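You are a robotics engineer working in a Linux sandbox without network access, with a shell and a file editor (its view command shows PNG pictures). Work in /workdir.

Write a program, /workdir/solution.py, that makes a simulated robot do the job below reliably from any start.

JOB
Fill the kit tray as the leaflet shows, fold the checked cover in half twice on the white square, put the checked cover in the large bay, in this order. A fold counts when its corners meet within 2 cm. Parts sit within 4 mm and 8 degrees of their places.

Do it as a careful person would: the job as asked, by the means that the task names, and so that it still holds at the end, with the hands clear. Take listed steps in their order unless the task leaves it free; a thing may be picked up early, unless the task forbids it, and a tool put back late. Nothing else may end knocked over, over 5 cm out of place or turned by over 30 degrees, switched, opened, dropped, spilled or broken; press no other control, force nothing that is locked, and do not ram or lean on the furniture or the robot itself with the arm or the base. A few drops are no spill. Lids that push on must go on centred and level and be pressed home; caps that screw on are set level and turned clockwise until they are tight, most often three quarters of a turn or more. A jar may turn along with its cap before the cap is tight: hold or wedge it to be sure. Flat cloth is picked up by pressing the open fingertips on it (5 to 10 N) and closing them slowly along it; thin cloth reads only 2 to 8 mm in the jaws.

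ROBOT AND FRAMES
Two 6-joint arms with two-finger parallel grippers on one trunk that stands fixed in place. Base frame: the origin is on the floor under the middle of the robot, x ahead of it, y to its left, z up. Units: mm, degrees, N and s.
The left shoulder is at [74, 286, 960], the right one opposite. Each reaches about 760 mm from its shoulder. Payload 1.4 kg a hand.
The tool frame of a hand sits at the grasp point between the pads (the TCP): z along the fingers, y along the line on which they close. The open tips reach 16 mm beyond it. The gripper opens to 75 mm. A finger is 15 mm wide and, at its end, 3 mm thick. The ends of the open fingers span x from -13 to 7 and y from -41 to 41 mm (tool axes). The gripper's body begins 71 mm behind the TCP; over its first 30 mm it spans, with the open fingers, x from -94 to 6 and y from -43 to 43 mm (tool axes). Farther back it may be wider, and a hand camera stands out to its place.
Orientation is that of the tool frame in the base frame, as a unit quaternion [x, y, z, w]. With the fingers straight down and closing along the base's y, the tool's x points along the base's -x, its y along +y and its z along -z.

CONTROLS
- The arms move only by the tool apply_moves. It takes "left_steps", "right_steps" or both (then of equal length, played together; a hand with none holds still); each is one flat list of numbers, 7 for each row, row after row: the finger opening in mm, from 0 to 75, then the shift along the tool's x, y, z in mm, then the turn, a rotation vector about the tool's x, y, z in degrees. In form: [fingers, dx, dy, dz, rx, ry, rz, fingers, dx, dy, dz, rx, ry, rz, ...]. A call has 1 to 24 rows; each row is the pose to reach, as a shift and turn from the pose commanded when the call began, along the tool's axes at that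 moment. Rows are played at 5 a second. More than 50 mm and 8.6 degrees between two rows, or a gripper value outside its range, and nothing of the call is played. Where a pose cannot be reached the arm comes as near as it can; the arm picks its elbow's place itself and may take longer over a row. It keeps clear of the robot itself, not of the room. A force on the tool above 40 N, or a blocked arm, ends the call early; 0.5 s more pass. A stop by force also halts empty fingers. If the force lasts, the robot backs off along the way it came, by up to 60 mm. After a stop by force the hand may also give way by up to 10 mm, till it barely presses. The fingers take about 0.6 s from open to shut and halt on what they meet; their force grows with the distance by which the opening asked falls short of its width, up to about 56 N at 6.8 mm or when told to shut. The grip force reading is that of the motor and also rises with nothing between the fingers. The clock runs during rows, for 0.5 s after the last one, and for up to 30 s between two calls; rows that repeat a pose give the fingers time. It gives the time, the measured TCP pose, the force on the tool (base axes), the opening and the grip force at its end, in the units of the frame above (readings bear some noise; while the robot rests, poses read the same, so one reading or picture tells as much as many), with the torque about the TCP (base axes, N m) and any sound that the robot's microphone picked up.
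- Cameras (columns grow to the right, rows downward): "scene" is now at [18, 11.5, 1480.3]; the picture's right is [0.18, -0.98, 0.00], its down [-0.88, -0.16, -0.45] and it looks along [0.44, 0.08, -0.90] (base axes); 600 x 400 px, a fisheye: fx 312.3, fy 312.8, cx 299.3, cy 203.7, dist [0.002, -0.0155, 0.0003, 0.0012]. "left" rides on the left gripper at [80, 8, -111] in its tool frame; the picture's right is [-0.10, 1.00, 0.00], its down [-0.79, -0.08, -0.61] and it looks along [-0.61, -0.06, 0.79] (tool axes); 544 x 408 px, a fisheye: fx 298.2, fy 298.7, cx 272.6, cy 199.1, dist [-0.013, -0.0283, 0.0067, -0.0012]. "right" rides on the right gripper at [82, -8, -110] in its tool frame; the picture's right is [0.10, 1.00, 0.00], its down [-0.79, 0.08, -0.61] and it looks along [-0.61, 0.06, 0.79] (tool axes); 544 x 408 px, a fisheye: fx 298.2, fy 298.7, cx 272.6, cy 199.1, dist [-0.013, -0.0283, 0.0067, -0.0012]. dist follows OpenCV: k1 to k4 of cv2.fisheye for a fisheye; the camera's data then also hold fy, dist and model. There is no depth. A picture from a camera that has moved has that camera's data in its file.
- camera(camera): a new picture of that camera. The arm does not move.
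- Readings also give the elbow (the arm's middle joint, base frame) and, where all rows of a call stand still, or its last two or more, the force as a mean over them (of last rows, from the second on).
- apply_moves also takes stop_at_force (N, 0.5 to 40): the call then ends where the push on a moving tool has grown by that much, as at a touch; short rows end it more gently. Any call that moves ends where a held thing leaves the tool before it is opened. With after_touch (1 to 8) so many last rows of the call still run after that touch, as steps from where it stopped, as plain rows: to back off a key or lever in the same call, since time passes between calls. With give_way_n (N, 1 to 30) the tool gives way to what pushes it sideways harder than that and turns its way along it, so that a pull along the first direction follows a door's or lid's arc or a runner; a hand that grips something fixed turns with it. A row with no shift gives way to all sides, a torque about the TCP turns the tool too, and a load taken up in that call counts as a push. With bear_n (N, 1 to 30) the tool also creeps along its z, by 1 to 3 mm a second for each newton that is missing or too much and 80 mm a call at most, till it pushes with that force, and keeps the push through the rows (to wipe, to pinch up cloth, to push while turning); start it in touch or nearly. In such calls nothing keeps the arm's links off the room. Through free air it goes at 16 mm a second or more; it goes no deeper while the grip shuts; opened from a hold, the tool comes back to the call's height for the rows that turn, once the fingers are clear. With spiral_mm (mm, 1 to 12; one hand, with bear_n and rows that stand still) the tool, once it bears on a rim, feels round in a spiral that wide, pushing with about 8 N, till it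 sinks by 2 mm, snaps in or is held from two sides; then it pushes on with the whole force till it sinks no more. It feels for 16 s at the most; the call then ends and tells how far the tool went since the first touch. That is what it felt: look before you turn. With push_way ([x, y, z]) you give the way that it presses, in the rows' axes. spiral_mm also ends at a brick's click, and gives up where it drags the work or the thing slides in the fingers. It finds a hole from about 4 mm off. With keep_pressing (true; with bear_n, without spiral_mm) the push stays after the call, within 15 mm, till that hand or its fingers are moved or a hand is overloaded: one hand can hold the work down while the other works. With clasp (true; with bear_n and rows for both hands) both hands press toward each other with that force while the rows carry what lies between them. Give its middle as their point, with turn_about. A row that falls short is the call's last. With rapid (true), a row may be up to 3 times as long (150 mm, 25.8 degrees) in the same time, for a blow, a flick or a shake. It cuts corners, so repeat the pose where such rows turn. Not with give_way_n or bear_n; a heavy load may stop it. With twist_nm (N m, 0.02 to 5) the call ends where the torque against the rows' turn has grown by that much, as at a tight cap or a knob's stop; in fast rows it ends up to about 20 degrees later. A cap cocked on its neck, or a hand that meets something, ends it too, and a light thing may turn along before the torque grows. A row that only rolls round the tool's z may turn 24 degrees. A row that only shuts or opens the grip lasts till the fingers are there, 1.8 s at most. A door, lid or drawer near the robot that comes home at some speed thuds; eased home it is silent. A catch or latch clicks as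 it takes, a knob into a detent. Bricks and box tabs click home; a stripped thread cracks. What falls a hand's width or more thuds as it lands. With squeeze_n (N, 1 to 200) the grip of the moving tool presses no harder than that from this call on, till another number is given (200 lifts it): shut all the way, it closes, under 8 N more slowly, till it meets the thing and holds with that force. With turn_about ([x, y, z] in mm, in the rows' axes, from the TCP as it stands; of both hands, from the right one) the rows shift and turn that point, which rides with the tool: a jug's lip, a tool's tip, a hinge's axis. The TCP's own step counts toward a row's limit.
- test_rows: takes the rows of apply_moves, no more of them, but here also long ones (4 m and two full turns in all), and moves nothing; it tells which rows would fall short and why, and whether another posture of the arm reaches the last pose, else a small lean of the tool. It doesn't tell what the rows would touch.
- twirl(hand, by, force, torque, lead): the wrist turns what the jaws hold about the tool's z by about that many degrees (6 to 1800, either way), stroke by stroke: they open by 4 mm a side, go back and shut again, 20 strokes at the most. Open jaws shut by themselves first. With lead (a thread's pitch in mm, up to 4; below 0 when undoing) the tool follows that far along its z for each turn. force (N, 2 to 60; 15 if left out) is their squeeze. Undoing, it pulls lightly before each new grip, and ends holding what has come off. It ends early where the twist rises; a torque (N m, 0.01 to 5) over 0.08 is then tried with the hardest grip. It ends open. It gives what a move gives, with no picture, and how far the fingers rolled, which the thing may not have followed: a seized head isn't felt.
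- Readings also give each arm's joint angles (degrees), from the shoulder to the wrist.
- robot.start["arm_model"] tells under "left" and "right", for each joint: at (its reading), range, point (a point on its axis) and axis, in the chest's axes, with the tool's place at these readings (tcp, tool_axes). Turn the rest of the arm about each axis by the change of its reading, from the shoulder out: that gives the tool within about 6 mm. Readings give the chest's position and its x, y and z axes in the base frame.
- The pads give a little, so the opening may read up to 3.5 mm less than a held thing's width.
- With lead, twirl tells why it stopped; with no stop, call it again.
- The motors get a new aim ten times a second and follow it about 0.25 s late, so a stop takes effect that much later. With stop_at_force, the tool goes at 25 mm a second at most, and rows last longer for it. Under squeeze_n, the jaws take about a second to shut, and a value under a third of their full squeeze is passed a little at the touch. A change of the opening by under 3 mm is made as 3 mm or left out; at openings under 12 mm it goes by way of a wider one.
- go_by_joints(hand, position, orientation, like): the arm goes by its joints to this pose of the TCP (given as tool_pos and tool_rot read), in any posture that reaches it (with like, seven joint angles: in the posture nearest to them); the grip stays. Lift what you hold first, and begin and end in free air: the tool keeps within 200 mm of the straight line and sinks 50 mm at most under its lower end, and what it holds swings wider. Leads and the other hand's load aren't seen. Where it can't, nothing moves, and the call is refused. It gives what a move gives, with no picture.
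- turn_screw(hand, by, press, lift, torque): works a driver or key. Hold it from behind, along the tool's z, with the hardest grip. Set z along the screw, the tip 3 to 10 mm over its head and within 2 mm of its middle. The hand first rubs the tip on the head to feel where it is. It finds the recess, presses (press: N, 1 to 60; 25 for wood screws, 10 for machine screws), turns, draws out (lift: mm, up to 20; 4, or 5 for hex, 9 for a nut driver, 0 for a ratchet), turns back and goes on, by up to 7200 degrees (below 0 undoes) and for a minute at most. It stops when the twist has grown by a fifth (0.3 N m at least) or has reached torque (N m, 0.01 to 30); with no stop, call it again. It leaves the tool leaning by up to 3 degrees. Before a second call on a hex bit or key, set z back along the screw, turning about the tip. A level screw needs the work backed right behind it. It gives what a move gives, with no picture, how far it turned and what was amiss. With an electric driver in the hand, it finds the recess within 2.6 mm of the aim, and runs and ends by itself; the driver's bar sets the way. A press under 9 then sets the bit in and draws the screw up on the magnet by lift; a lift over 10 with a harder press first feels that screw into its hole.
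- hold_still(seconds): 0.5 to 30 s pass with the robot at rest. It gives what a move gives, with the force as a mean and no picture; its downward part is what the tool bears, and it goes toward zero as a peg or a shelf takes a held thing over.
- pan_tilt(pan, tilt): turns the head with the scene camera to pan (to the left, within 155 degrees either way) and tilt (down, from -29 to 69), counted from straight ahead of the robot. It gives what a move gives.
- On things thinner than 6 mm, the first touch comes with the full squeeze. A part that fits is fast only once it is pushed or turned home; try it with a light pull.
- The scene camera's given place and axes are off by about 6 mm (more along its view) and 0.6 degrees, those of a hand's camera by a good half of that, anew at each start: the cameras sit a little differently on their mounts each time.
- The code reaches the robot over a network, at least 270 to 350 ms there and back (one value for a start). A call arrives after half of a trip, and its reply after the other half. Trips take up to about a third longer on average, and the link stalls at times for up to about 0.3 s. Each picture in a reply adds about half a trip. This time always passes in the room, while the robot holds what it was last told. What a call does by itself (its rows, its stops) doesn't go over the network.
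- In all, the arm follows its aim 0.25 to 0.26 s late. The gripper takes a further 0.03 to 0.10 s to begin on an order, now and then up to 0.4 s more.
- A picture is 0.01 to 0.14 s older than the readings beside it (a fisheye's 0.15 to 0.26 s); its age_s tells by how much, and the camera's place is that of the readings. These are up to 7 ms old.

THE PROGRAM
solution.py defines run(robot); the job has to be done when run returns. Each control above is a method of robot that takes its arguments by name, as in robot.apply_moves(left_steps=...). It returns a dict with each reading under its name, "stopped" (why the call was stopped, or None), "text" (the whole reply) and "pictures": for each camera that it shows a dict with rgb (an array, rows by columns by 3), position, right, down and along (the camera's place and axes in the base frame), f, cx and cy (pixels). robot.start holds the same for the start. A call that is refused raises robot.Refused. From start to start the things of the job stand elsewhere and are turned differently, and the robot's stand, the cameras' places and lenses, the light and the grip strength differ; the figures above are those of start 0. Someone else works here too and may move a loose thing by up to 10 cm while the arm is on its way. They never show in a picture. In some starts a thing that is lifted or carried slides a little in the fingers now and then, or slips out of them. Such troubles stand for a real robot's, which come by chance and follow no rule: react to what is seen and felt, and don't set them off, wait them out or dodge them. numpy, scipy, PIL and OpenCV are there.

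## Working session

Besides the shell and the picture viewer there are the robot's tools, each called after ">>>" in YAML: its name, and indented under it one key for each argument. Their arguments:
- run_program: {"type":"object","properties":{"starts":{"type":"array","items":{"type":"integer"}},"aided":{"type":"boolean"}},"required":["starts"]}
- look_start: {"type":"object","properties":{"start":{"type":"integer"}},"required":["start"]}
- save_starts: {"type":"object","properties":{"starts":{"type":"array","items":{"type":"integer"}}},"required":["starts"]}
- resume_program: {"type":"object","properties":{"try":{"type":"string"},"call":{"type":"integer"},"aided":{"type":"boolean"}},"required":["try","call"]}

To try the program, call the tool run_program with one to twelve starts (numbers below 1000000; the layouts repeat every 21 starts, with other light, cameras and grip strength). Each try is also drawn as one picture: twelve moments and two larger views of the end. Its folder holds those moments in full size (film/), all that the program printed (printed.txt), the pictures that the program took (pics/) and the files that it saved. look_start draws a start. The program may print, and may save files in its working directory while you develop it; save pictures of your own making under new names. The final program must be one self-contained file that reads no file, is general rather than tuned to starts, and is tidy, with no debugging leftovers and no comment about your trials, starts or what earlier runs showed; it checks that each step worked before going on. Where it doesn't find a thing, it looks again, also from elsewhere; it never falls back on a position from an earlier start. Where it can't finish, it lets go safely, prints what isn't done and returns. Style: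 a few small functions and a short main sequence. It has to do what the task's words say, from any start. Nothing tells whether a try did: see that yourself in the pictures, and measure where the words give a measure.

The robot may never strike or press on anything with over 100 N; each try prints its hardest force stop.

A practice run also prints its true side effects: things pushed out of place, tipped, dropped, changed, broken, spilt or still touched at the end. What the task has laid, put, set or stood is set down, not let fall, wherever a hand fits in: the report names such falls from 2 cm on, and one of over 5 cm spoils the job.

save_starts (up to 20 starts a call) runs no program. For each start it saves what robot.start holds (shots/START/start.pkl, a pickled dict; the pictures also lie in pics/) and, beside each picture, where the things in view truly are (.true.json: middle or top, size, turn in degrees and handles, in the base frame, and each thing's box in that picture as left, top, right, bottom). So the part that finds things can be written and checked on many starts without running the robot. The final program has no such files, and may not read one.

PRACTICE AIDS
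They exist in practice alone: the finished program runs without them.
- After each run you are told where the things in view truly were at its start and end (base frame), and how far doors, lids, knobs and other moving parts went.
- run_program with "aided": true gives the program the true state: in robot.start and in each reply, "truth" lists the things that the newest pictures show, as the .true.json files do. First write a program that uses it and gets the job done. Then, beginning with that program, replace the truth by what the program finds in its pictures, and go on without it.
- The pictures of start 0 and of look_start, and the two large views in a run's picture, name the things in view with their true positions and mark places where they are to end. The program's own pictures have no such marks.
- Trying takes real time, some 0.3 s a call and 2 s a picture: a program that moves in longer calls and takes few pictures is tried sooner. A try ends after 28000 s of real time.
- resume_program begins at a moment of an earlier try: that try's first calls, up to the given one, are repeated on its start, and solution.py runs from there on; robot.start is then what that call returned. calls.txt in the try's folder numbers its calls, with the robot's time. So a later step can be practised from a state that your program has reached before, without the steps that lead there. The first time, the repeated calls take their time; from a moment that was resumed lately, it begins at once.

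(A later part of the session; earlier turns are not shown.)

View /workdir/m2.png

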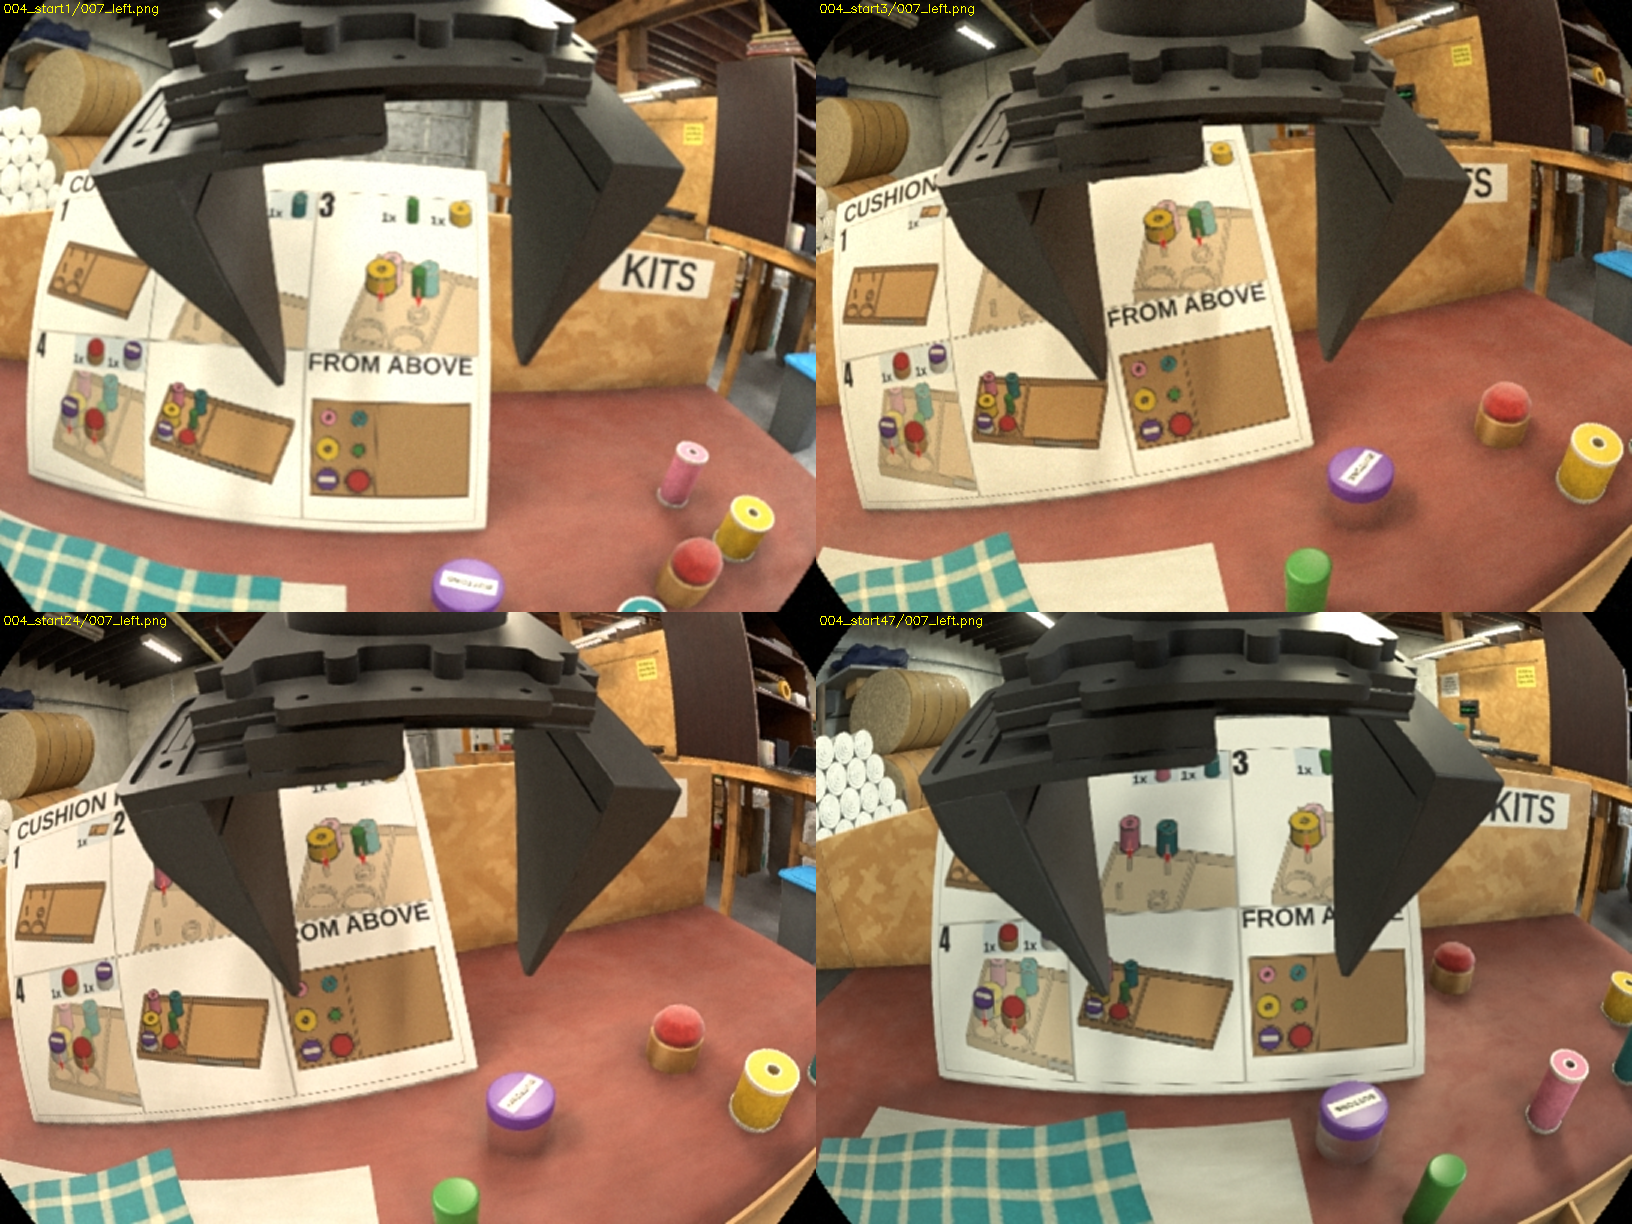

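View /workdir/m.png

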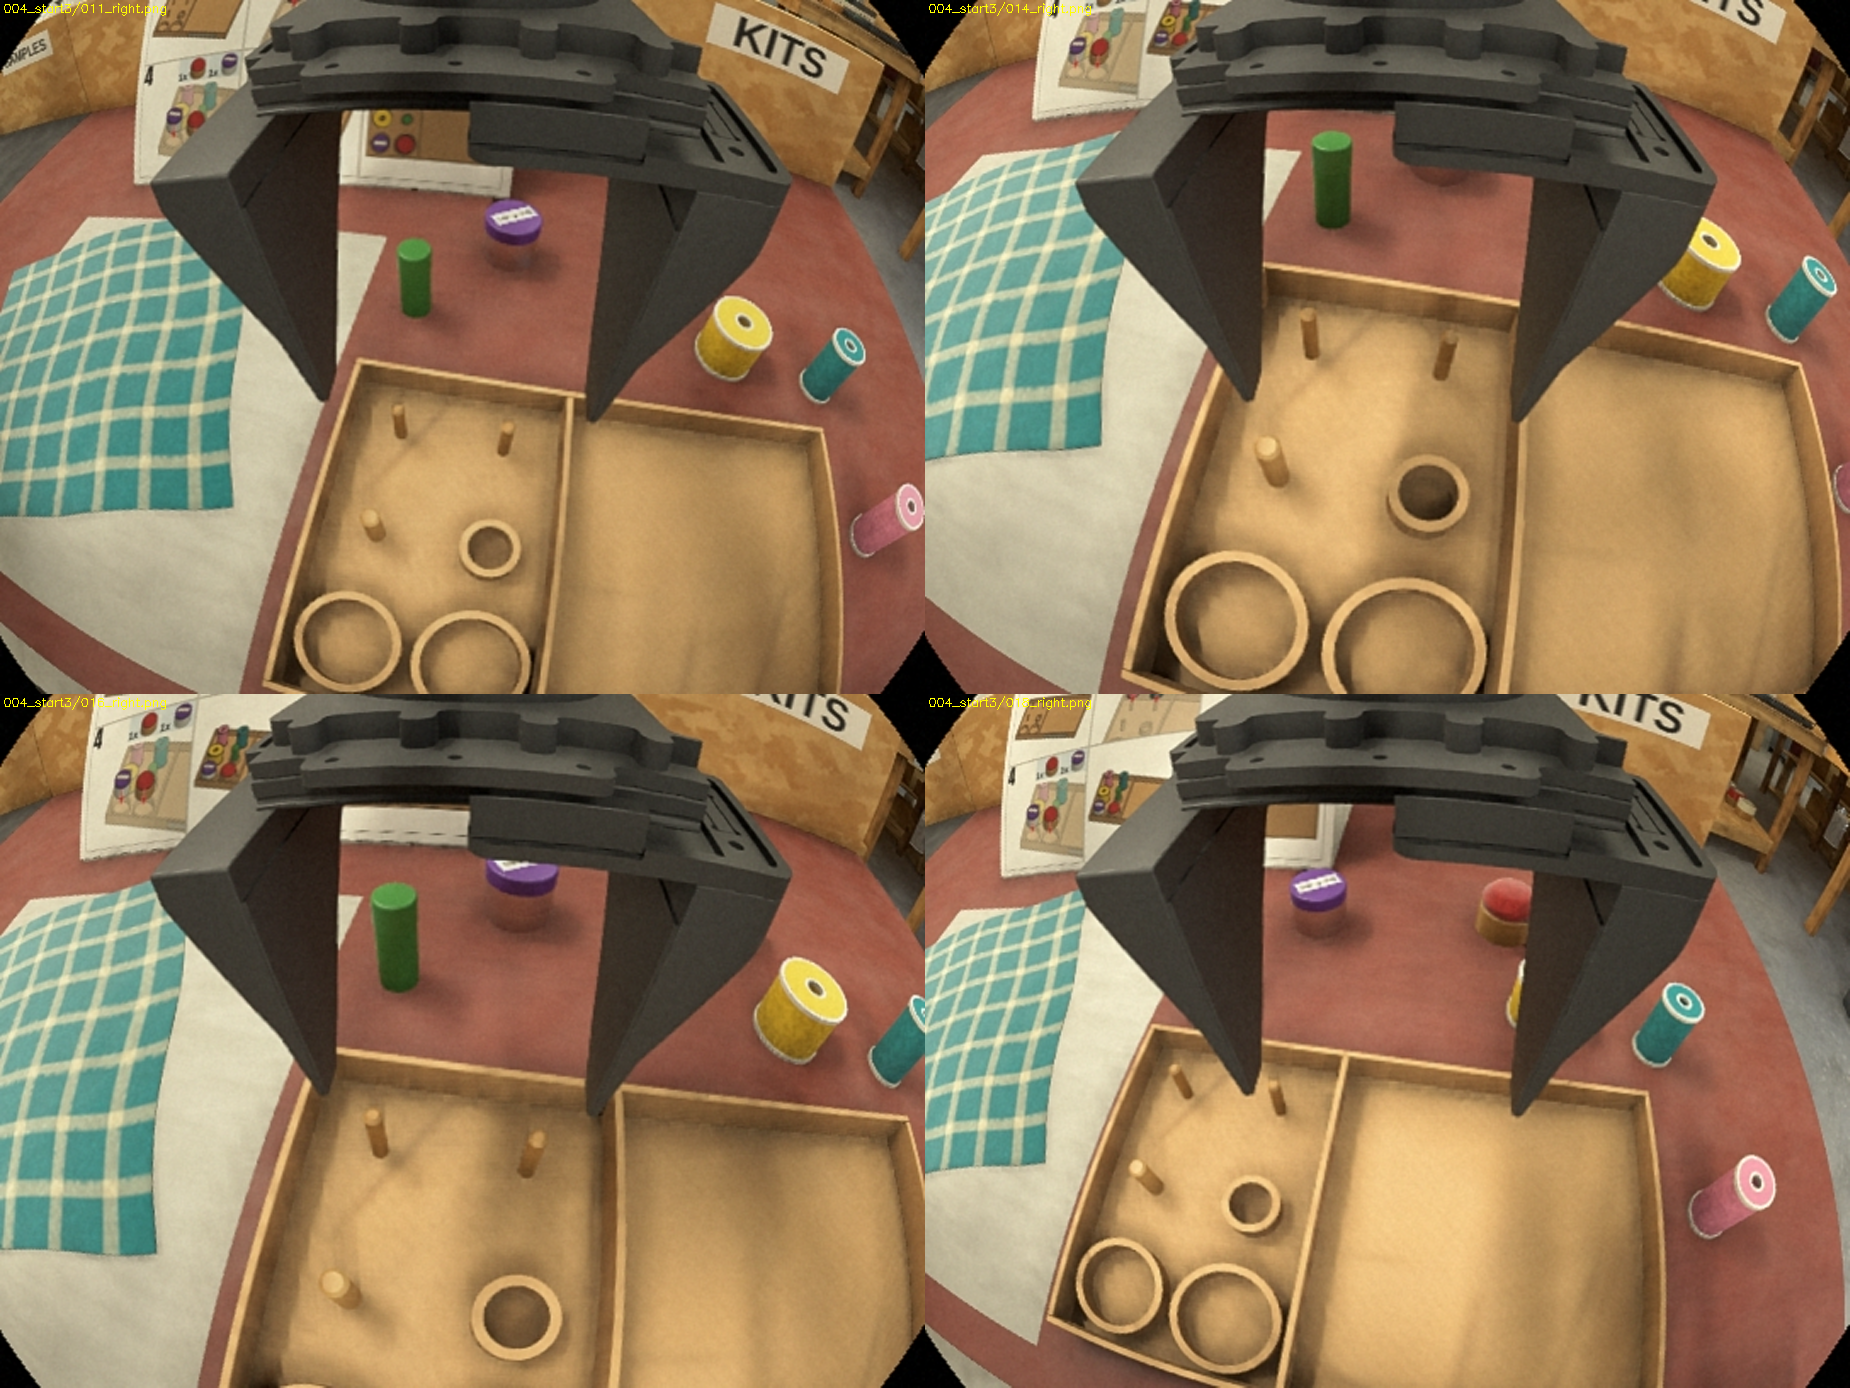

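```bash
cd /workdir; cat > dev/base0.py <<'E'
import numpy as np, cv2, pickle, time
from scipy.spatial.transform import Rotation as Rot
np.set_printoptions(precision=1,suppress=True,linewidth=200)
DOWN = np.diag([-1.0, 1.0, -1.0])
def rm(v): return Rot.from_rotvec(v, degrees=True).as_matrix()
def rv(R): return Rot.from_matrix(R).as_rotvec(degrees=True)
def rx(d): return rm([d,0,0])
def ry(d): return rm([0,d,0])
def rz(d): return rm([0,0,d])
BASE={'left':np.array([60.,300,960]),'right':np.array([60.,-300,960])}
WRIST=np.array([44.,0,166.3])
def fk(side,q):
    R=rz(q[0]); p=BASE[side]+R@[20,0,0]
    R=R@ry(q[1]); p=p+R@[0,0,264]
    R=R@ry(q[2]-90); p=p+R@[245,0,60]
    R=R@ry(q[3]-90); p=p+R@[0,0,-74]
    R=R@rx(q[4])@rz(q[5])@DOWN
    return p+R@WRIST,R
def ik(side,p,R):
    w=p-R@WRIST-BASE[side]
    q0=np.degrees(np.arctan2(w[1],w[0]))
    pitch,q4,q5=Rot.from_matrix(rz(-q0)@R@DOWN).as_euler('YXZ',degrees=True)
    w=rz(-q0)@w-[20,0,0]-ry(pitch)@[0,0,-74]
    d=np.hypot(w[0],w[2]); L2=np.hypot(245,60)
    c=(d*d-264**2-L2**2)/(2*264*L2)
    if abs(c)>1: return None
    b=np.arccos(c)
    q1=np.degrees(np.arctan2(w[0],w[2])-np.arctan2(L2*np.sin(b),264+L2*np.cos(b)))
    q2=np.degrees(b+np.arctan2(60,245))
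    return np.array([q0,q1,q2,pitch+180-q1-q2,q4,q5])
def joints(side,r):
    a=r[side+'_joint angles']; s=1 if side=='left' else -1
    return np.array([-s*a[0],a[1],a[3],a[4],s*(a[5]-90),s*a[6]])
LOG=[]
class Arm:
    def __init__(s, robot, side):
        s.robot, s.side = robot, side
        s.read(robot.start)
        s.p, s.R, s.w = s.mp.copy(), s.mR.copy(), 75.0
    def read(s, r):
        s.last = r
        s.mp = np.array(r[s.side+'_tool_pos'], float)
        s.mR = Rot.from_quat(r[s.side+'_tool_rot']).as_matrix()
        s.q = joints(s.side,r)
    def say(s,tag):
        r=s.last; qc=ik(s.side,s.p,s.R)
        print(s.side[0],tag,'t',r['t'],s.p,'err',s.mp-s.p,rv(s.mR@s.R.T),'F',r[s.side+'_wrist_force'],'dq',None if qc is None else s.q-qc,'w',r[s.side+'_width'],r['stopped'] or '')
    def jump(s,p,R):
        r=s.robot.go_by_joints(hand=s.side,position=list(map(float,p)),orientation=list(map(float,Rot.from_matrix(R).as_quat())))
        s.p,s.R=np.array(p,float),R; s.read(r); s.say('jump'); return r
    def hold(s,t):
        r=s.robot.hold_still(seconds=t); s.read(r); s.say('hold'); return r
    def rows(s, p, R, w, step=40, turn=8):
        n = int(max(1, np.ceil(np.linalg.norm(p-s.p)/step), np.ceil(np.linalg.norm(rv(s.R.T@R))/turn)))
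        v = rv(s.R.T@R)
        return [(s.p+(p-s.p)*k/n, s.R@rm(v*k/n), w) for k in range(1,n+1)]
    def play(s, poses, **kw):
        for i in range(0, len(poses), 24):
            ch = poses[i:i+24]; flat=[]
            for p,R,w in ch: flat += [float(w), *map(float,s.R.T@(p-s.p)), *map(float,rv(s.R.T@R))]
            r = s.robot.apply_moves(**{s.side+'_steps': flat}, **kw)
            s.p, s.R, s.w = ch[-1]; s.read(r)
        return r
    def go(s, p, R=None, w=None, step=40, **kw):
        r = s.play(s.rows(np.array(p,float), s.R if R is None else R, s.w if w is None else w, step), **kw)
        s.say('go'); return r
    def snap(s,tag=''):
        r=s.robot.camera(camera=s.side)
        LOG.append(dict(tag=tag,side=s.side,pic=r['pictures'][s.side],truth=r.get('truth'),p=s.p,R=s.R,mp=s.mp,mR=s.mR,q=s.q,w=s.last[s.side+'_width']))
        return r
def dump(): pickle.dump(LOG,open('log.pkl','wb'))
E
cat dev/base0.py > solution.py; cat >> solution.py <<'E'
def run(robot):
    L, R = Arm(robot,'left'), Arm(robot,'right')
    tr = {t['name']:t for t in robot.start['truth']}
    for A in (L,R): print(fk(A.side,A.q)[0]-A.mp, ik(A.side,A.mp,A.mR)-A.q)
    r=L.jump([300,520,1000], DOWN); print(r['text'])
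    c = np.array(tr['kit tray']['centre'])
    p=c+[30,100,100]
    R.jump(p, DOWN)
    for t in (0.5,1,2,4,8): R.hold(t)
    print('steps x')
    for d in (2,4,6,8,10,8,6,4,2,0,-2,-4,-6,-8,-10,0): R.go(p+[d,0,0])
    print('steps y')
    for d in (2,4,6,8,10,8,6,4,2,0,-2,-4,-6,-8,-10,0): R.go(p+[0,d,0])
    print('steps z')
    for d in (2,4,6,8,10,8,6,4,2,0,-2,-4,-6,-8,-10,0): R.go(p+[0,0,d])
    print('dither')
    q=ik('right',p,DOWN)
    for amp in (1,1,1):
        R.go(p+np.random.uniform(-30,30,3))
        D=np.array([1,1,1,2.5,2.5,2.5])
        R.play([(*fk('right',q+D*a),75) for a in (1,1,-0.8,-0.8,0.6,0.6,-0.45,-0.45,0.3,0.3,-0.15,-0.15,0,0)]); R.say('dith')
        R.hold(2)
    R.snap()
    for d,Rr in (([0,100,150],DOWN),([-40,100,70],DOWN),([0,60,70],rz(30)@DOWN),([0,130,70],rz(-30)@DOWN),([60,100,60],DOWN),([30,100,60],ry(-25)@DOWN),([-20,100,70],ry(20)@DOWN),([0,100,70],rz(80)@DOWN),([0,100,70],rz(-60)@DOWN),([0,0,120],DOWN),([0,-60,120],DOWN)):
        R.go(c+d, Rr); R.hold(0.5); R.snap()
    R.go(c+[0,100,150],DOWN)
    for w in (75,50,25,0):
        R.go(R.p,w=w); R.hold(1);R.snap()
    R.go([300,-520,1000], DOWN)
    L.jump(c+[30,100,150],rz(-45)@DOWN)
    for d,Rr in (([30,100,150],rz(-45)@DOWN),([0,100,70],DOWN),([0,100,70],rz(-45)@DOWN),([0,100,70],rz(-90)@DOWN),([0,60,70],rz(-60)@ry(-25)@DOWN)):
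        L.go(c+d, Rr); L.hold(0.5); L.snap()
    for w in (50,25,0):
        L.go(L.p,w=w); L.hold(1);L.snap()
    dump()
E
```

```text
(no output)
```

>>> run_program:
  starts: [3]
  aided: true

```text
start 3: the program crashed; ended at 74 s after 57 calls; force stops 0; side effects: none; picture: runs/005_start3/film.png
truly, at the start (base frame, mm): thread spool middle [481.0, -314.0, 768.0], turned 117.0 degrees; thread spool middle [351.0, -341.0, 768.0], turned -93.0 degrees; braid reel middle [497.0, -222.0, 760.0], turned -147.0 degrees; needle tube middle [494.0, 17.0, 769.0], turned -82.0 degrees; button tin middle [566.0, -44.0, 760.0], turned 125.0 degrees; pincushion middle [588.0, -196.0, 763.0], turned -35.0 degrees; checked cover middle [403.0, 288.0, 741.0], its own corners [[196.0, 367.0, 741.0], [320.0, 92.0, 742.0], [599.0, 211.0, 741.0], [475.0, 487.0, 741.0]], 100% lying open; white square top [385.0, 240.0, 740.0], turned -90.0 degrees; large bay top [325.0, -190.0, 745.0], turned -90.0 degrees; kit tray middle [325.0, -125.0, 758.0], turned -90.0 degrees; leaflet middle [727.0, 176.0, 873.0], turned -88.0 degrees
truly, at the end (base frame, mm): thread spool middle [481.0, -314.0, 768.0], turned 117.0 degrees; thread spool middle [351.0, -341.0, 768.0], turned -93.0 degrees; braid reel middle [497.0, -222.0, 760.0], turned -147.0 degrees; needle tube middle [494.0, 17.0, 769.0], turned -82.0 degrees; button tin middle [566.0, -44.0, 760.0], turned 125.0 degrees; pincushion middle [588.0, -196.0, 763.0], turned -35.0 degrees; checked cover middle [403.0, 288.0, 741.0], its own corners [[196.0, 367.0, 741.0], [320.0, 92.0, 742.0], [599.0, 211.0, 741.0], [475.0, 487.0, 741.0]], 100% lying open; white square top [385.0, 240.0, 740.0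], turned -90.0 degrees; large bay top [325.0, -190.0, 745.0], turned -90.0 degrees; kit tray middle [325.0, -125.0, 758.0], turned -90.0 degrees; leaflet middle [727.0, 176.0, 873.0], turned -88.0 degrees
5  -2.7 -10.1] [-0.3  1.1  0.1] F [-1.0, -0.5, -1.6] dq [-0.1  0.7  1.4 -1.   0.4  0.2] w 75.0 
r go t 61.8 [355. -25. 866.] err [-3.6 -2.6 -8. ] [-0.3  1.1  0.1] F [-0.3, -1.4, -1.2] dq [-0.1  0.6  1.1 -0.6  0.4  0.2] w 75.0 
r go t 62.9 [355. -25. 864.] err [-3.3 -2.4 -6. ] [-0.3  1.1  0.1] F [1.3, -1.0, 0.1] dq [-0.1  0.5  0.8 -0.2  0.4  0.2] w 75.0 
r go t 63.9 [355. -25. 862.] err [-2.9 -2.3 -4. ] [-0.3  1.   0.1] F [1.0, 0.2, 0.0] dq [-0.1  0.4  0.5  0.1  0.4  0.2] w 75.0 
r go t 64.8 [355. -25. 860.] err [-2.8 -2.3 -2.3] [-0.2  1.   0.1] F [-0.5, -0.2, -0.8] dq [-0.1  0.3  0.2  0.4  0.4  0.2] w 75.0 
r go t 65.9 [355. -25. 858.] err [-2.4 -1.7 -0.6] [-0.1  0.9  0.1] F [0.1, 1.4, 0.6] dq [-0.1  0.1 -0.   0.6  0.4  0.2] w 75.0 
r go t 67.0 [355. -25. 856.] err [-1.3 -1.1  1.3] [0.  0.7 0.1] F [1.2, -0.1, -0.3] dq [-0.1  0.  -0.3  0.7  0.4  0.2] w 75.0 
r go t 68.0 [355. -25. 854.] err [0.  0.4 2.9] [0.2 0.3 0.1] F [1.0, 0.7, 1.0] dq [-0.1 -0.1 -0.5  0.7  0.4  0.2] w 75.0 
r go t 69.0 [355. -25. 852.] err [0.5 0.9 4.6] [0.5 0.2 0.1] F [0.9, 0.9, -0.1] dq [-0.1 -0.1 -0.8  0.7  0.4  0.2] w 75.0 
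r go t 70.0 [355. -25. 850.] err [-0.3  0.   4.2] [0.3 0.3 0.1] F [1.3, 0.3, 0.4] dq [-0.1 -0.3 -0.5  0.7  0.4  0.2] w 75.0 
r go t 71.0 [355. -25. 848.] err [0.4 1.  5.8] [0.5 0.  0.1] F [0.0, 1.1, 1.3] dq [-0.1 -0.4 -0.7  0.8  0.4  0.2] w 75.0 
r go t 72.0 [355. -25. 858.] err [-0.1  0.3 -3.9] [0.3 0.2 0.1] F [0.9, -0.3, -0.7] dq [-0.1  0.1  0.7 -0.9  0.4  0.2] w 75.0 
dither
r go t 73.0 [375.2  -6.8 883.9] err [10.4  6.9  8.9] [ 3.1 -3.2  0.2] F [-1.6, -1.6, 0.8] dq [-0.3 -2.1  1.1 -3.6  0.4  0.4] w 75.0 
Traceback (most recent call last):
  File "solution.py", line 92, in run
    R.play([(*fk('right',q+D*a),75) for a in (1,1,-0.8,-0.8,0.6,0.6,-0.45,-0.45,0.3,0.3,-0.15,-0.15,0,0)]); R.say('dith')
    ~~~~~~^^^^^^^^^^^^^^^^^^^^^^^^^^^^^^^^^^^^^^^^^^^^^^^^^^^^^^^^^^^^^^^^^^^^^^^^^^^^^^^^^^^^^^^^^^^^^^^^
  File "solution.py", line 61, in play
    r = s.robot.apply_moves(**{s.side+'_steps': flat}, **kw)
Refused: row 1 steps farther than a row can; nothing moved
```

```bash
cd /workdir; cat runs/005_start3/printed.txt | cut -c1-170 | head -85
```

```text
[ 0.  -0.  -0.1] [-0.  -0.1  0.1 -0.1  0.1  0. ]
[ 0.2 -0.2  0.3] [ 0.  -0.   0.1 -0.1  0.  -0. ]
l jump t 1.7 [ 300.  520. 1000.] err [-2.6 -1.6  1.4] [ 1.  -0.2  2.7] F [-1.5, -0.6, -0.9] dq [ 0.  -1.2  1.3 -0.9  0.7  2.8] w 75.0 
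t: 1.7
left_tool_pos: [297.4, 518.4, 1001.4]
left_tool_rot: [-0.024, 1.0, 0.009, 0.002]
left_wrist_force: [-1.5, -0.6, -0.9]
left_moment: [0.05, -0.03, 0.03]
left_width: 75.0
left_grip_force: 0.1
left_joint angles: [-37.8, 18.5, 0.0, 78.1, 82.6, 90.7, -35.0]
left_elbow: [141.9, 363.9, 1209.9]
right_tool_pos: [313.9, -534.2, 955.1]
right_tool_rot: [0.007, 1.0, -0.006, 0.005]
right_wrist_force: [0.4, -0.3, -0.4]
right_moment: [0.03, 0.02, 0.01]
right_width: 75.0
right_grip_force: 0.1
right_joint angles: [-38.2, 23.1, 0.0, 82.2, 73.8, 90.2, -37.4]
right_elbow: [156.9, -375.9, 1203.0]
chest position: [-0.1, 0.1, 960.0]
chest axes: [[1.0, 0.0002, 0.0], [-0.0002, 1.0, 0.0], [0.0, 0.0, 1.0]]
head pan, tilt: [15.5, 68.8]
r jump t 3.5 [355. -25. 858.] err [-7.9 -2.6  4.7] [0.2 0.6 3.2] F [-3.2, -1.9, -0.3] dq [ 0.5 -1.4  1.4  0.4  0.5  2.7] w 75.0 
r hold t 4.8 [355. -25. 858.] err [-7.5 -0.7  5.3] [0.2 0.5 1.3] F [-2.8, -1.9, -0.2] dq [ 0.5 -1.4  1.2  0.4  0.5  0.8] w 75.0 
r hold t 6.7 [355. -25. 858.] err [-7.2 -0.7  5.3] [0.2 0.5 1.3] F [-2.5, -2.4, 0.1] dq [ 0.5 -1.4  1.2  0.4  0.5  0.8] w 75.0 
r hold t 9.5 [355. -25. 858.] err [-6.7 -0.7  5.2] [0.2 0.3 1.3] F [-1.9, -1.1, -0.5] dq [ 0.5 -1.4  1.1  0.4  0.5  0.7] w 75.0 
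r hold t 14.3 [355. -25. 858.] err [-6.2 -0.4  5.4] [0.2 0.3 1.1] F [-0.8, -1.8, 0.4] dq [ 0.4 -1.3  1.   0.4  0.5  0.7] w 75.0 
r hold t 23.1 [355. -25. 858.] err [-5.1 -0.5  5.5] [0.3 0.3 1. ] F [-0.7, -1.5, 0.4] dq [ 0.3 -1.3  0.9  0.4  0.5  0.7] w 75.0 
steps x
r go t 24.2 [357. -25. 858.] err [-6.9 -0.7  5.5] [0.3 0.3 1. ] F [-2.7, -1.3, 0.2] dq [ 0.4 -1.6  1.5  0.1  0.5  0.6] w 75.0 
r go t 25.1 [359. -25. 858.] err [-6.9 -0.4  6. ] [0.6 0.1 0.9] F [-3.2, -2.1, 0.5] dq [ 0.4 -1.8  1.6 -0.1  0.5  0.5] w 75.0 
r go t 26.1 [361. -25. 858.] err [-5.3  0.4  6.5] [ 0.8 -0.2  0.7] F [-2.1, -1.4, -0.9] dq [ 0.3 -1.9  1.7 -0.4  0.5  0.4] w 75.0 
r go t 27.2 [363. -25. 858.] err [-4.4  2.1  5.7] [ 0.9 -0.3  0.6] F [-3.2, -1.4, -0.6] dq [ 0.4 -1.6  1.4 -0.7  0.5  0.2] w 75.0 
r go t 28.2 [365. -25. 858.] err [-3.8  3.2  5.5] [ 1.1 -0.6  0.5] F [-2.9, -1.5, -0.1] dq [ 0.5 -1.6  1.4 -1.   0.5  0. ] w 75.0 
r go t 29.2 [363. -25. 858.] err [-1.4  3.2  5.5] [ 1.1 -0.6  0.5] F [-1.2, -0.8, 0.0] dq [ 0.3 -1.1  0.6 -0.7  0.5  0.2] w 75.0 
r go t 30.2 [361. -25. 858.] err [0.8 3.6 5.6] [ 1.1 -0.7  0.5] F [0.1, 0.2, -0.1] dq [ 0.1 -0.8 -0.  -0.4  0.5  0.4] w 75.0 
r go t 31.2 [359. -25. 858.] err [2.4 3.8 5.3] [ 1.1 -0.6  0.5] F [0.2, 0.8, 0.0] dq [ 0.1 -0.4 -0.7 -0.1  0.5  0.4] w 75.0 
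r go t 32.2 [357. -25. 858.] err [0.4 2.  2.2] [0.6 0.  0.6] F [1.2, 1.4, 0.3] dq [ 0.  -0.  -0.4  0.1  0.5  0.6] w 75.0 
r go t 33.3 [355. -25. 858.] err [0.6 1.  0.9] [0.3 0.3 0.7] F [1.7, 0.7, 0.1] dq [-0.   0.3 -0.6  0.4  0.5  0.7] w 75.0 
r go t 34.4 [353. -25. 858.] err [ 1.1  0.9 -0.1] [0.2 0.5 0.6] F [1.7, 1.1, 0.6] dq [-0.1  0.7 -1.   0.6  0.5  0.7] w 75.0 
r go t 35.4 [351. -25. 858.] err [-0.5 -1.9 -4.8] [-0.3  1.   0.6] F [1.7, 1.5, 0.6] dq [-0.3  1.1 -0.5  0.5  0.5  0.9] w 75.0 
r go t 36.4 [349. -25. 858.] err [ 1.  -1.9 -5.7] [-0.3  1.1  0.3] F [1.6, 2.1, 0.2] dq [-0.5  1.4 -0.9  0.5  0.5  0.9] w 75.0 
r go t 37.4 [347. -25. 858.] err [ 0.8 -2.7 -8.2] [-0.5  1.4  0.3] F [3.3, 1.7, -0.6] dq [-0.5  1.8 -0.8  0.5  0.5  0.8] w 75.0 
r go t 38.4 [345. -25. 858.] err [  0.1  -3.  -10. ] [-0.8  1.7  0.3] F [2.7, 1.8, -0.2] dq [-0.5  2.  -0.8  0.5  0.5  0.8] w 75.0 
r go t 39.4 [355. -25. 858.] err [-5.9 -2.5 -7.5] [-0.3  1.3  0.1] F [-0.6, 0.2, -1.1] dq [ 0.1  0.2  1.6 -0.6  0.5  0. ] w 75.0 
steps y
r go t 40.4 [355. -23. 858.] err [-4.4 -2.6 -5.9] [-0.1  0.9  0.2] F [-2.2, -1.3, -0.9] dq [-0.1 -0.1  1.6 -0.8  0.5  0.3] w 75.0 
r go t 41.4 [355. -21. 858.] err [-4.7 -3.7 -5.7] [-0.1  0.8  0.3] F [-0.2, -1.1, -0.4] dq [-0.2 -0.4  2.1 -1.   0.5  0.5] w 75.0 
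r go t 42.4 [355. -19. 858.] err [-2.9 -3.8 -3.5] [0.2 0.3 0.3] F [-1.6, -1.1, -0.1] dq [-0.4 -0.7  2.  -1.3  0.5  0.7] w 75.0 
r go t 43.4 [355. -17. 858.] err [-0.3 -3.2  0. ] [ 0.7 -0.1  0.3] F [-1.3, -1.1, 0.1] dq [-0.5 -1.   1.6 -1.2  0.5  0.8] w 75.0 
r go t 44.5 [355. -15. 858.] err [ 0.4 -3.2  2.6] [ 0.8 -0.3  0.3] F [-1.7, -2.4, -0.6] dq [-0.6 -1.3  1.5 -1.   0.5  0.9] w 75.0 
r go t 45.4 [355. -17. 858.] err [ 0.2 -1.4  2.8] [ 0.8 -0.2  0.3] F [-1.4, -1.8, -0.7] dq [-0.4 -1.   0.9 -0.7  0.5  0.7] w 75.0 
r go t 46.5 [355. -19. 858.] err [0.5 0.8 2.8] [ 0.8 -0.3  0.3] F [-0.5, -0.2, -0.5] dq [-0.2 -0.7  0.4 -0.5  0.5  0.5] w 75.0 
r go t 47.5 [355. -21. 858.] err [0.9 2.6 2.9] [ 0.8 -0.3  0.3] F [0.6, 0.0, -0.1] dq [ 0.  -0.4 -0.1 -0.3  0.5  0.3] w 75.0 
r go t 48.5 [355. -23. 858.] err [0.8 2.6 1.7] [ 0.7 -0.1  0.1] F [1.0, 2.1, 0.9] dq [ 0.  -0.1 -0.4 -0.1  0.5  0.1] w 75.0 
r go t 49.6 [355. -25. 858.] err [-0.6  2.9  0.6] [0.3 0.2 0.1] F [1.3, 1.4, 0.9] dq [ 0.2  0.2 -0.5  0.1  0.5 -0.1] w 75.0 
r go t 50.6 [355. -27. 858.] err [-1.3  3.7 -0.7] [0.3 0.5 0.1] F [2.0, 1.7, 0.3] dq [ 0.4  0.5 -0.7  0.3  0.5 -0.3] w 75.0 
r go t 51.6 [355. -29. 858.] err [-2.1  4.8 -1.3] [0.1 0.6 0. ] F [1.5, 2.1, -0.2] dq [ 0.5  0.8 -1.   0.5  0.5 -0.5] w 75.0 
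r go t 52.6 [355. -31. 858.] err [-4.3  3.3 -4.2] [-0.3  1.3 -0.1] F [1.5, 1.5, -0.3] dq [ 0.6  1.1 -0.6  0.7  0.5 -0.7] w 75.0 
r go t 53.6 [355. -33. 858.] err [-3.8  3.7 -5.3] [-0.5  1.1 -0.3] F [2.3, 2.9, -0.5] dq [ 0.5  1.4 -0.8  0.7  0.4 -0.8] w 75.0 
r go t 54.6 [355. -35. 858.] err [-5.   2.3 -8.2] [-0.7  1.6 -0.2] F [2.1, 2.1, 0.1] dq [ 0.5  1.7 -0.6  0.6  0.4 -0.7] w 75.0 
r go t 55.6 [355. -25. 858.] err [-6.7 -5.9 -8.4] [-0.7  1.6  0. ] F [-0.7, -1.1, -0.2] dq [-0.2  0.2  2.  -0.4  0.5  0.2] w 75.0 
steps z
r go t 56.7 [355. -25. 860.] err [-4.9 -4.  -8.2] [-0.5  1.1  0. ] F [-1.2, -0.3, -0.9] dq [-0.1  0.4  1.6 -0.8  0.5  0.2] w 75.0 
r go t 57.7 [355. -25. 862.] err [-2.4 -2.3 -8. ] [-0.1  0.8  0.1] F [-1.3, -0.7, -0.8] dq [-0.1  0.4  1.3 -1.1  0.5  0.2] w 75.0 
r go t 58.8 [355. -25. 864.] err [-3.  -2.6 -9. ] [-0.2  1.   0.1] F [-1.3, -1.2, -1.0] dq [-0.1  0.5  1.4 -1.1  0.5  0.2] w 75.0 
r go t 59.8 [355. -25. 866.] err [-3.  -2.3 -9.1] [-0.2  1.   0.1] F [-1.1, -0.6, -0.6] dq [-0.1  0.6  1.3 -1.   0.4  0.2] w 75.0 
r go t 60.8 [355. -25. 868.] err [ -3.5  -2.7 -10.1] [-0.3  1.1  0.1] F [-1.0, -0.5, -1.6] dq [-0.1  0.7  1.4 -1.   0.4  0.2] w 75.0 
r go t 61.8 [355. -25. 866.] err [-3.6 -2.6 -8. ] [-0.3  1.1  0.1] F [-0.3, -1.4, -1.2] dq [-0.1  0.6  1.1 -0.6  0.4  0.2] w 75.0 
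r go t 62.9 [355. -25. 864.] err [-3.3 -2.4 -6. ] [-0.3  1.1  0.1] F [1.3, -1.0, 0.1] dq [-0.1  0.5  0.8 -0.2  0.4  0.2] w 75.0 
r go t 63.9 [355. -25. 862.] err [-2.9 -2.3 -4. ] [-0.3  1.   0.1] F [1.0, 0.2, 0.0] dq [-0.1  0.4  0.5  0.1  0.4  0.2] w 75.0 
r go t 64.8 [355. -25. 860.] err [-2.8 -2.3 -2.3] [-0.2  1.   0.1] F [-0.5, -0.2, -0.8] dq [-0.1  0.3  0.2  0.4  0.4  0.2] w 75.0 
r go t 65.9 [355. -25. 858.] err [-2.4 -1.7 -0.6] [-0.1  0.9  0.1] F [0.1, 1.4, 0.6] dq [-0.1  0.1 -0.   0.6  0.4  0.2] w 75.0 
r go t 67.0 [355. -25. 856.] err [-1.3 -1.1  1.3] [0.  0.7 0.1] F [1.2, -0.1, -0.3] dq [-0.1  0.  -0.3  0.7  0.4  0.2] w 75.0 
r go t 68.0 [355. -25. 854.] err [0.  0.4 2.9] [0.2 0.3 0.1] F [1.0, 0.7, 1.0] dq [-0.1 -0.1 -0.5  0.7  0.4  0.2] w 75.0 
r go t 69.0 [355. -25. 852.] err [0.5 0.9 4.6] [0.5 0.2 0.1] F [0.9, 0.9, -0.1] dq [-0.1 -0.1 -0.8  0.7  0.4  0.2] w 75.0 
r go t 70.0 [355. -25. 850.] err [-0.3  0.   4.2] [0.3 0.3 0.1] F [1.3, 0.3, 0.4] dq [-0.1 -0.3 -0.5  0.7  0.4  0.2] w 75.0 
r go t 71.0 [355. -25. 848.] err [0.4 1.  5.8] [0.5 0.  0.1] F [0.0, 1.1, 1.3] dq [-0.1 -0.4 -0.7  0.8  0.4  0.2] w 75.0 
r go t 72.0 [355. -25. 858.] err [-0.1  0.3 -3.9] [0.3 0.2 0.1] F [0.9, -0.3, -0.7] dq [-0.1  0.1  0.7 -0.9  0.4  0.2] w 75.0 
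dither
r go t 73.0 [375.2  -6.8 883.9] err [10.4  6.9  8.9] [ 3.1 -3.2  0.2] F [-1.6, -1.6, 0.8] dq [-0.3 -2.1  1.1 -3.6  0.4  0.4] w 75.0 
Traceback (most recent call last):
```

```bash
cd /workdir; cat dev/base0.py > solution.py; cat >> solution.py <<'E'
def run(robot):
    L, R = Arm(robot,'left'), Arm(robot,'right')
    tr = {t['name']:t for t in robot.start['truth']}
    r=L.jump([300,520,1000], DOWN)
    c = np.array(tr['kit tray']['centre'])
    p=c+[30,100,100]
    R.jump(p, DOWN)
    q=ik('right',p,DOWN)
    rng=np.random.default_rng(0)
    D=np.array([0.6,1.9,-1.3,-1.0,0.9,0.9])
    for name,seq in (('decay2',(1.5,1.5,-1.3,-1.3,1.15,1.15,-1,-1,0.9,0.9,-0.8,-0.8,0.6,0.6,0)),('decay1',(1,-1.6,1.6,-1.5,1.4,-1.3,1.2,-1.1,1,-0.9,0.8,-0.7,0.6,0)),('const2',(1,1,-1,-1,1,1,-1,-1,0))):
      print(name)
      for k in range(5):
        R.go(p+rng.uniform(-30,30,3),rm(rng.uniform(-5,5,3))@DOWN); R.go(p,DOWN)
        R.play([(*fk('right',q+D*a),75) for a in seq]); R.say('dith')
      R.hold(2)
    R.snap()
    for d,Rr in (([0,100,150],DOWN),([-40,100,70],DOWN),([0,60,70],rz(30)@DOWN),([0,130,70],rz(-30)@DOWN),([60,100,60],DOWN),([30,100,60],ry(-25)@DOWN),([-20,100,70],ry(20)@DOWN),([0,100,70],rz(80)@DOWN),([0,100,70],rz(-60)@DOWN),([0,0,120],DOWN),([0,-60,120],DOWN)):
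        R.go(c+d, Rr); R.hold(0.5); R.snap()
    R.go(c+[0,100,150],DOWN)
    for w in (75,50,25,0):
        R.go(R.p,w=w); R.hold(1);R.snap()
    R.go([300,-520,1000], DOWN)
    L.jump(c+[30,100,150],rz(-45)@DOWN)
    for d,Rr in (([30,100,150],rz(-45)@DOWN),([0,100,70],DOWN),([0,100,70],rz(-45)@DOWN),([0,100,70],rz(-90)@DOWN),([0,60,70],rz(-60)@ry(-25)@DOWN)):
        L.go(c+d, Rr); L.hold(0.5); L.snap()
    for w in (50,25,0):
        L.go(L.p,w=w); L.hold(1);L.snap()
    dump()
E
```

```text
(no output)
```

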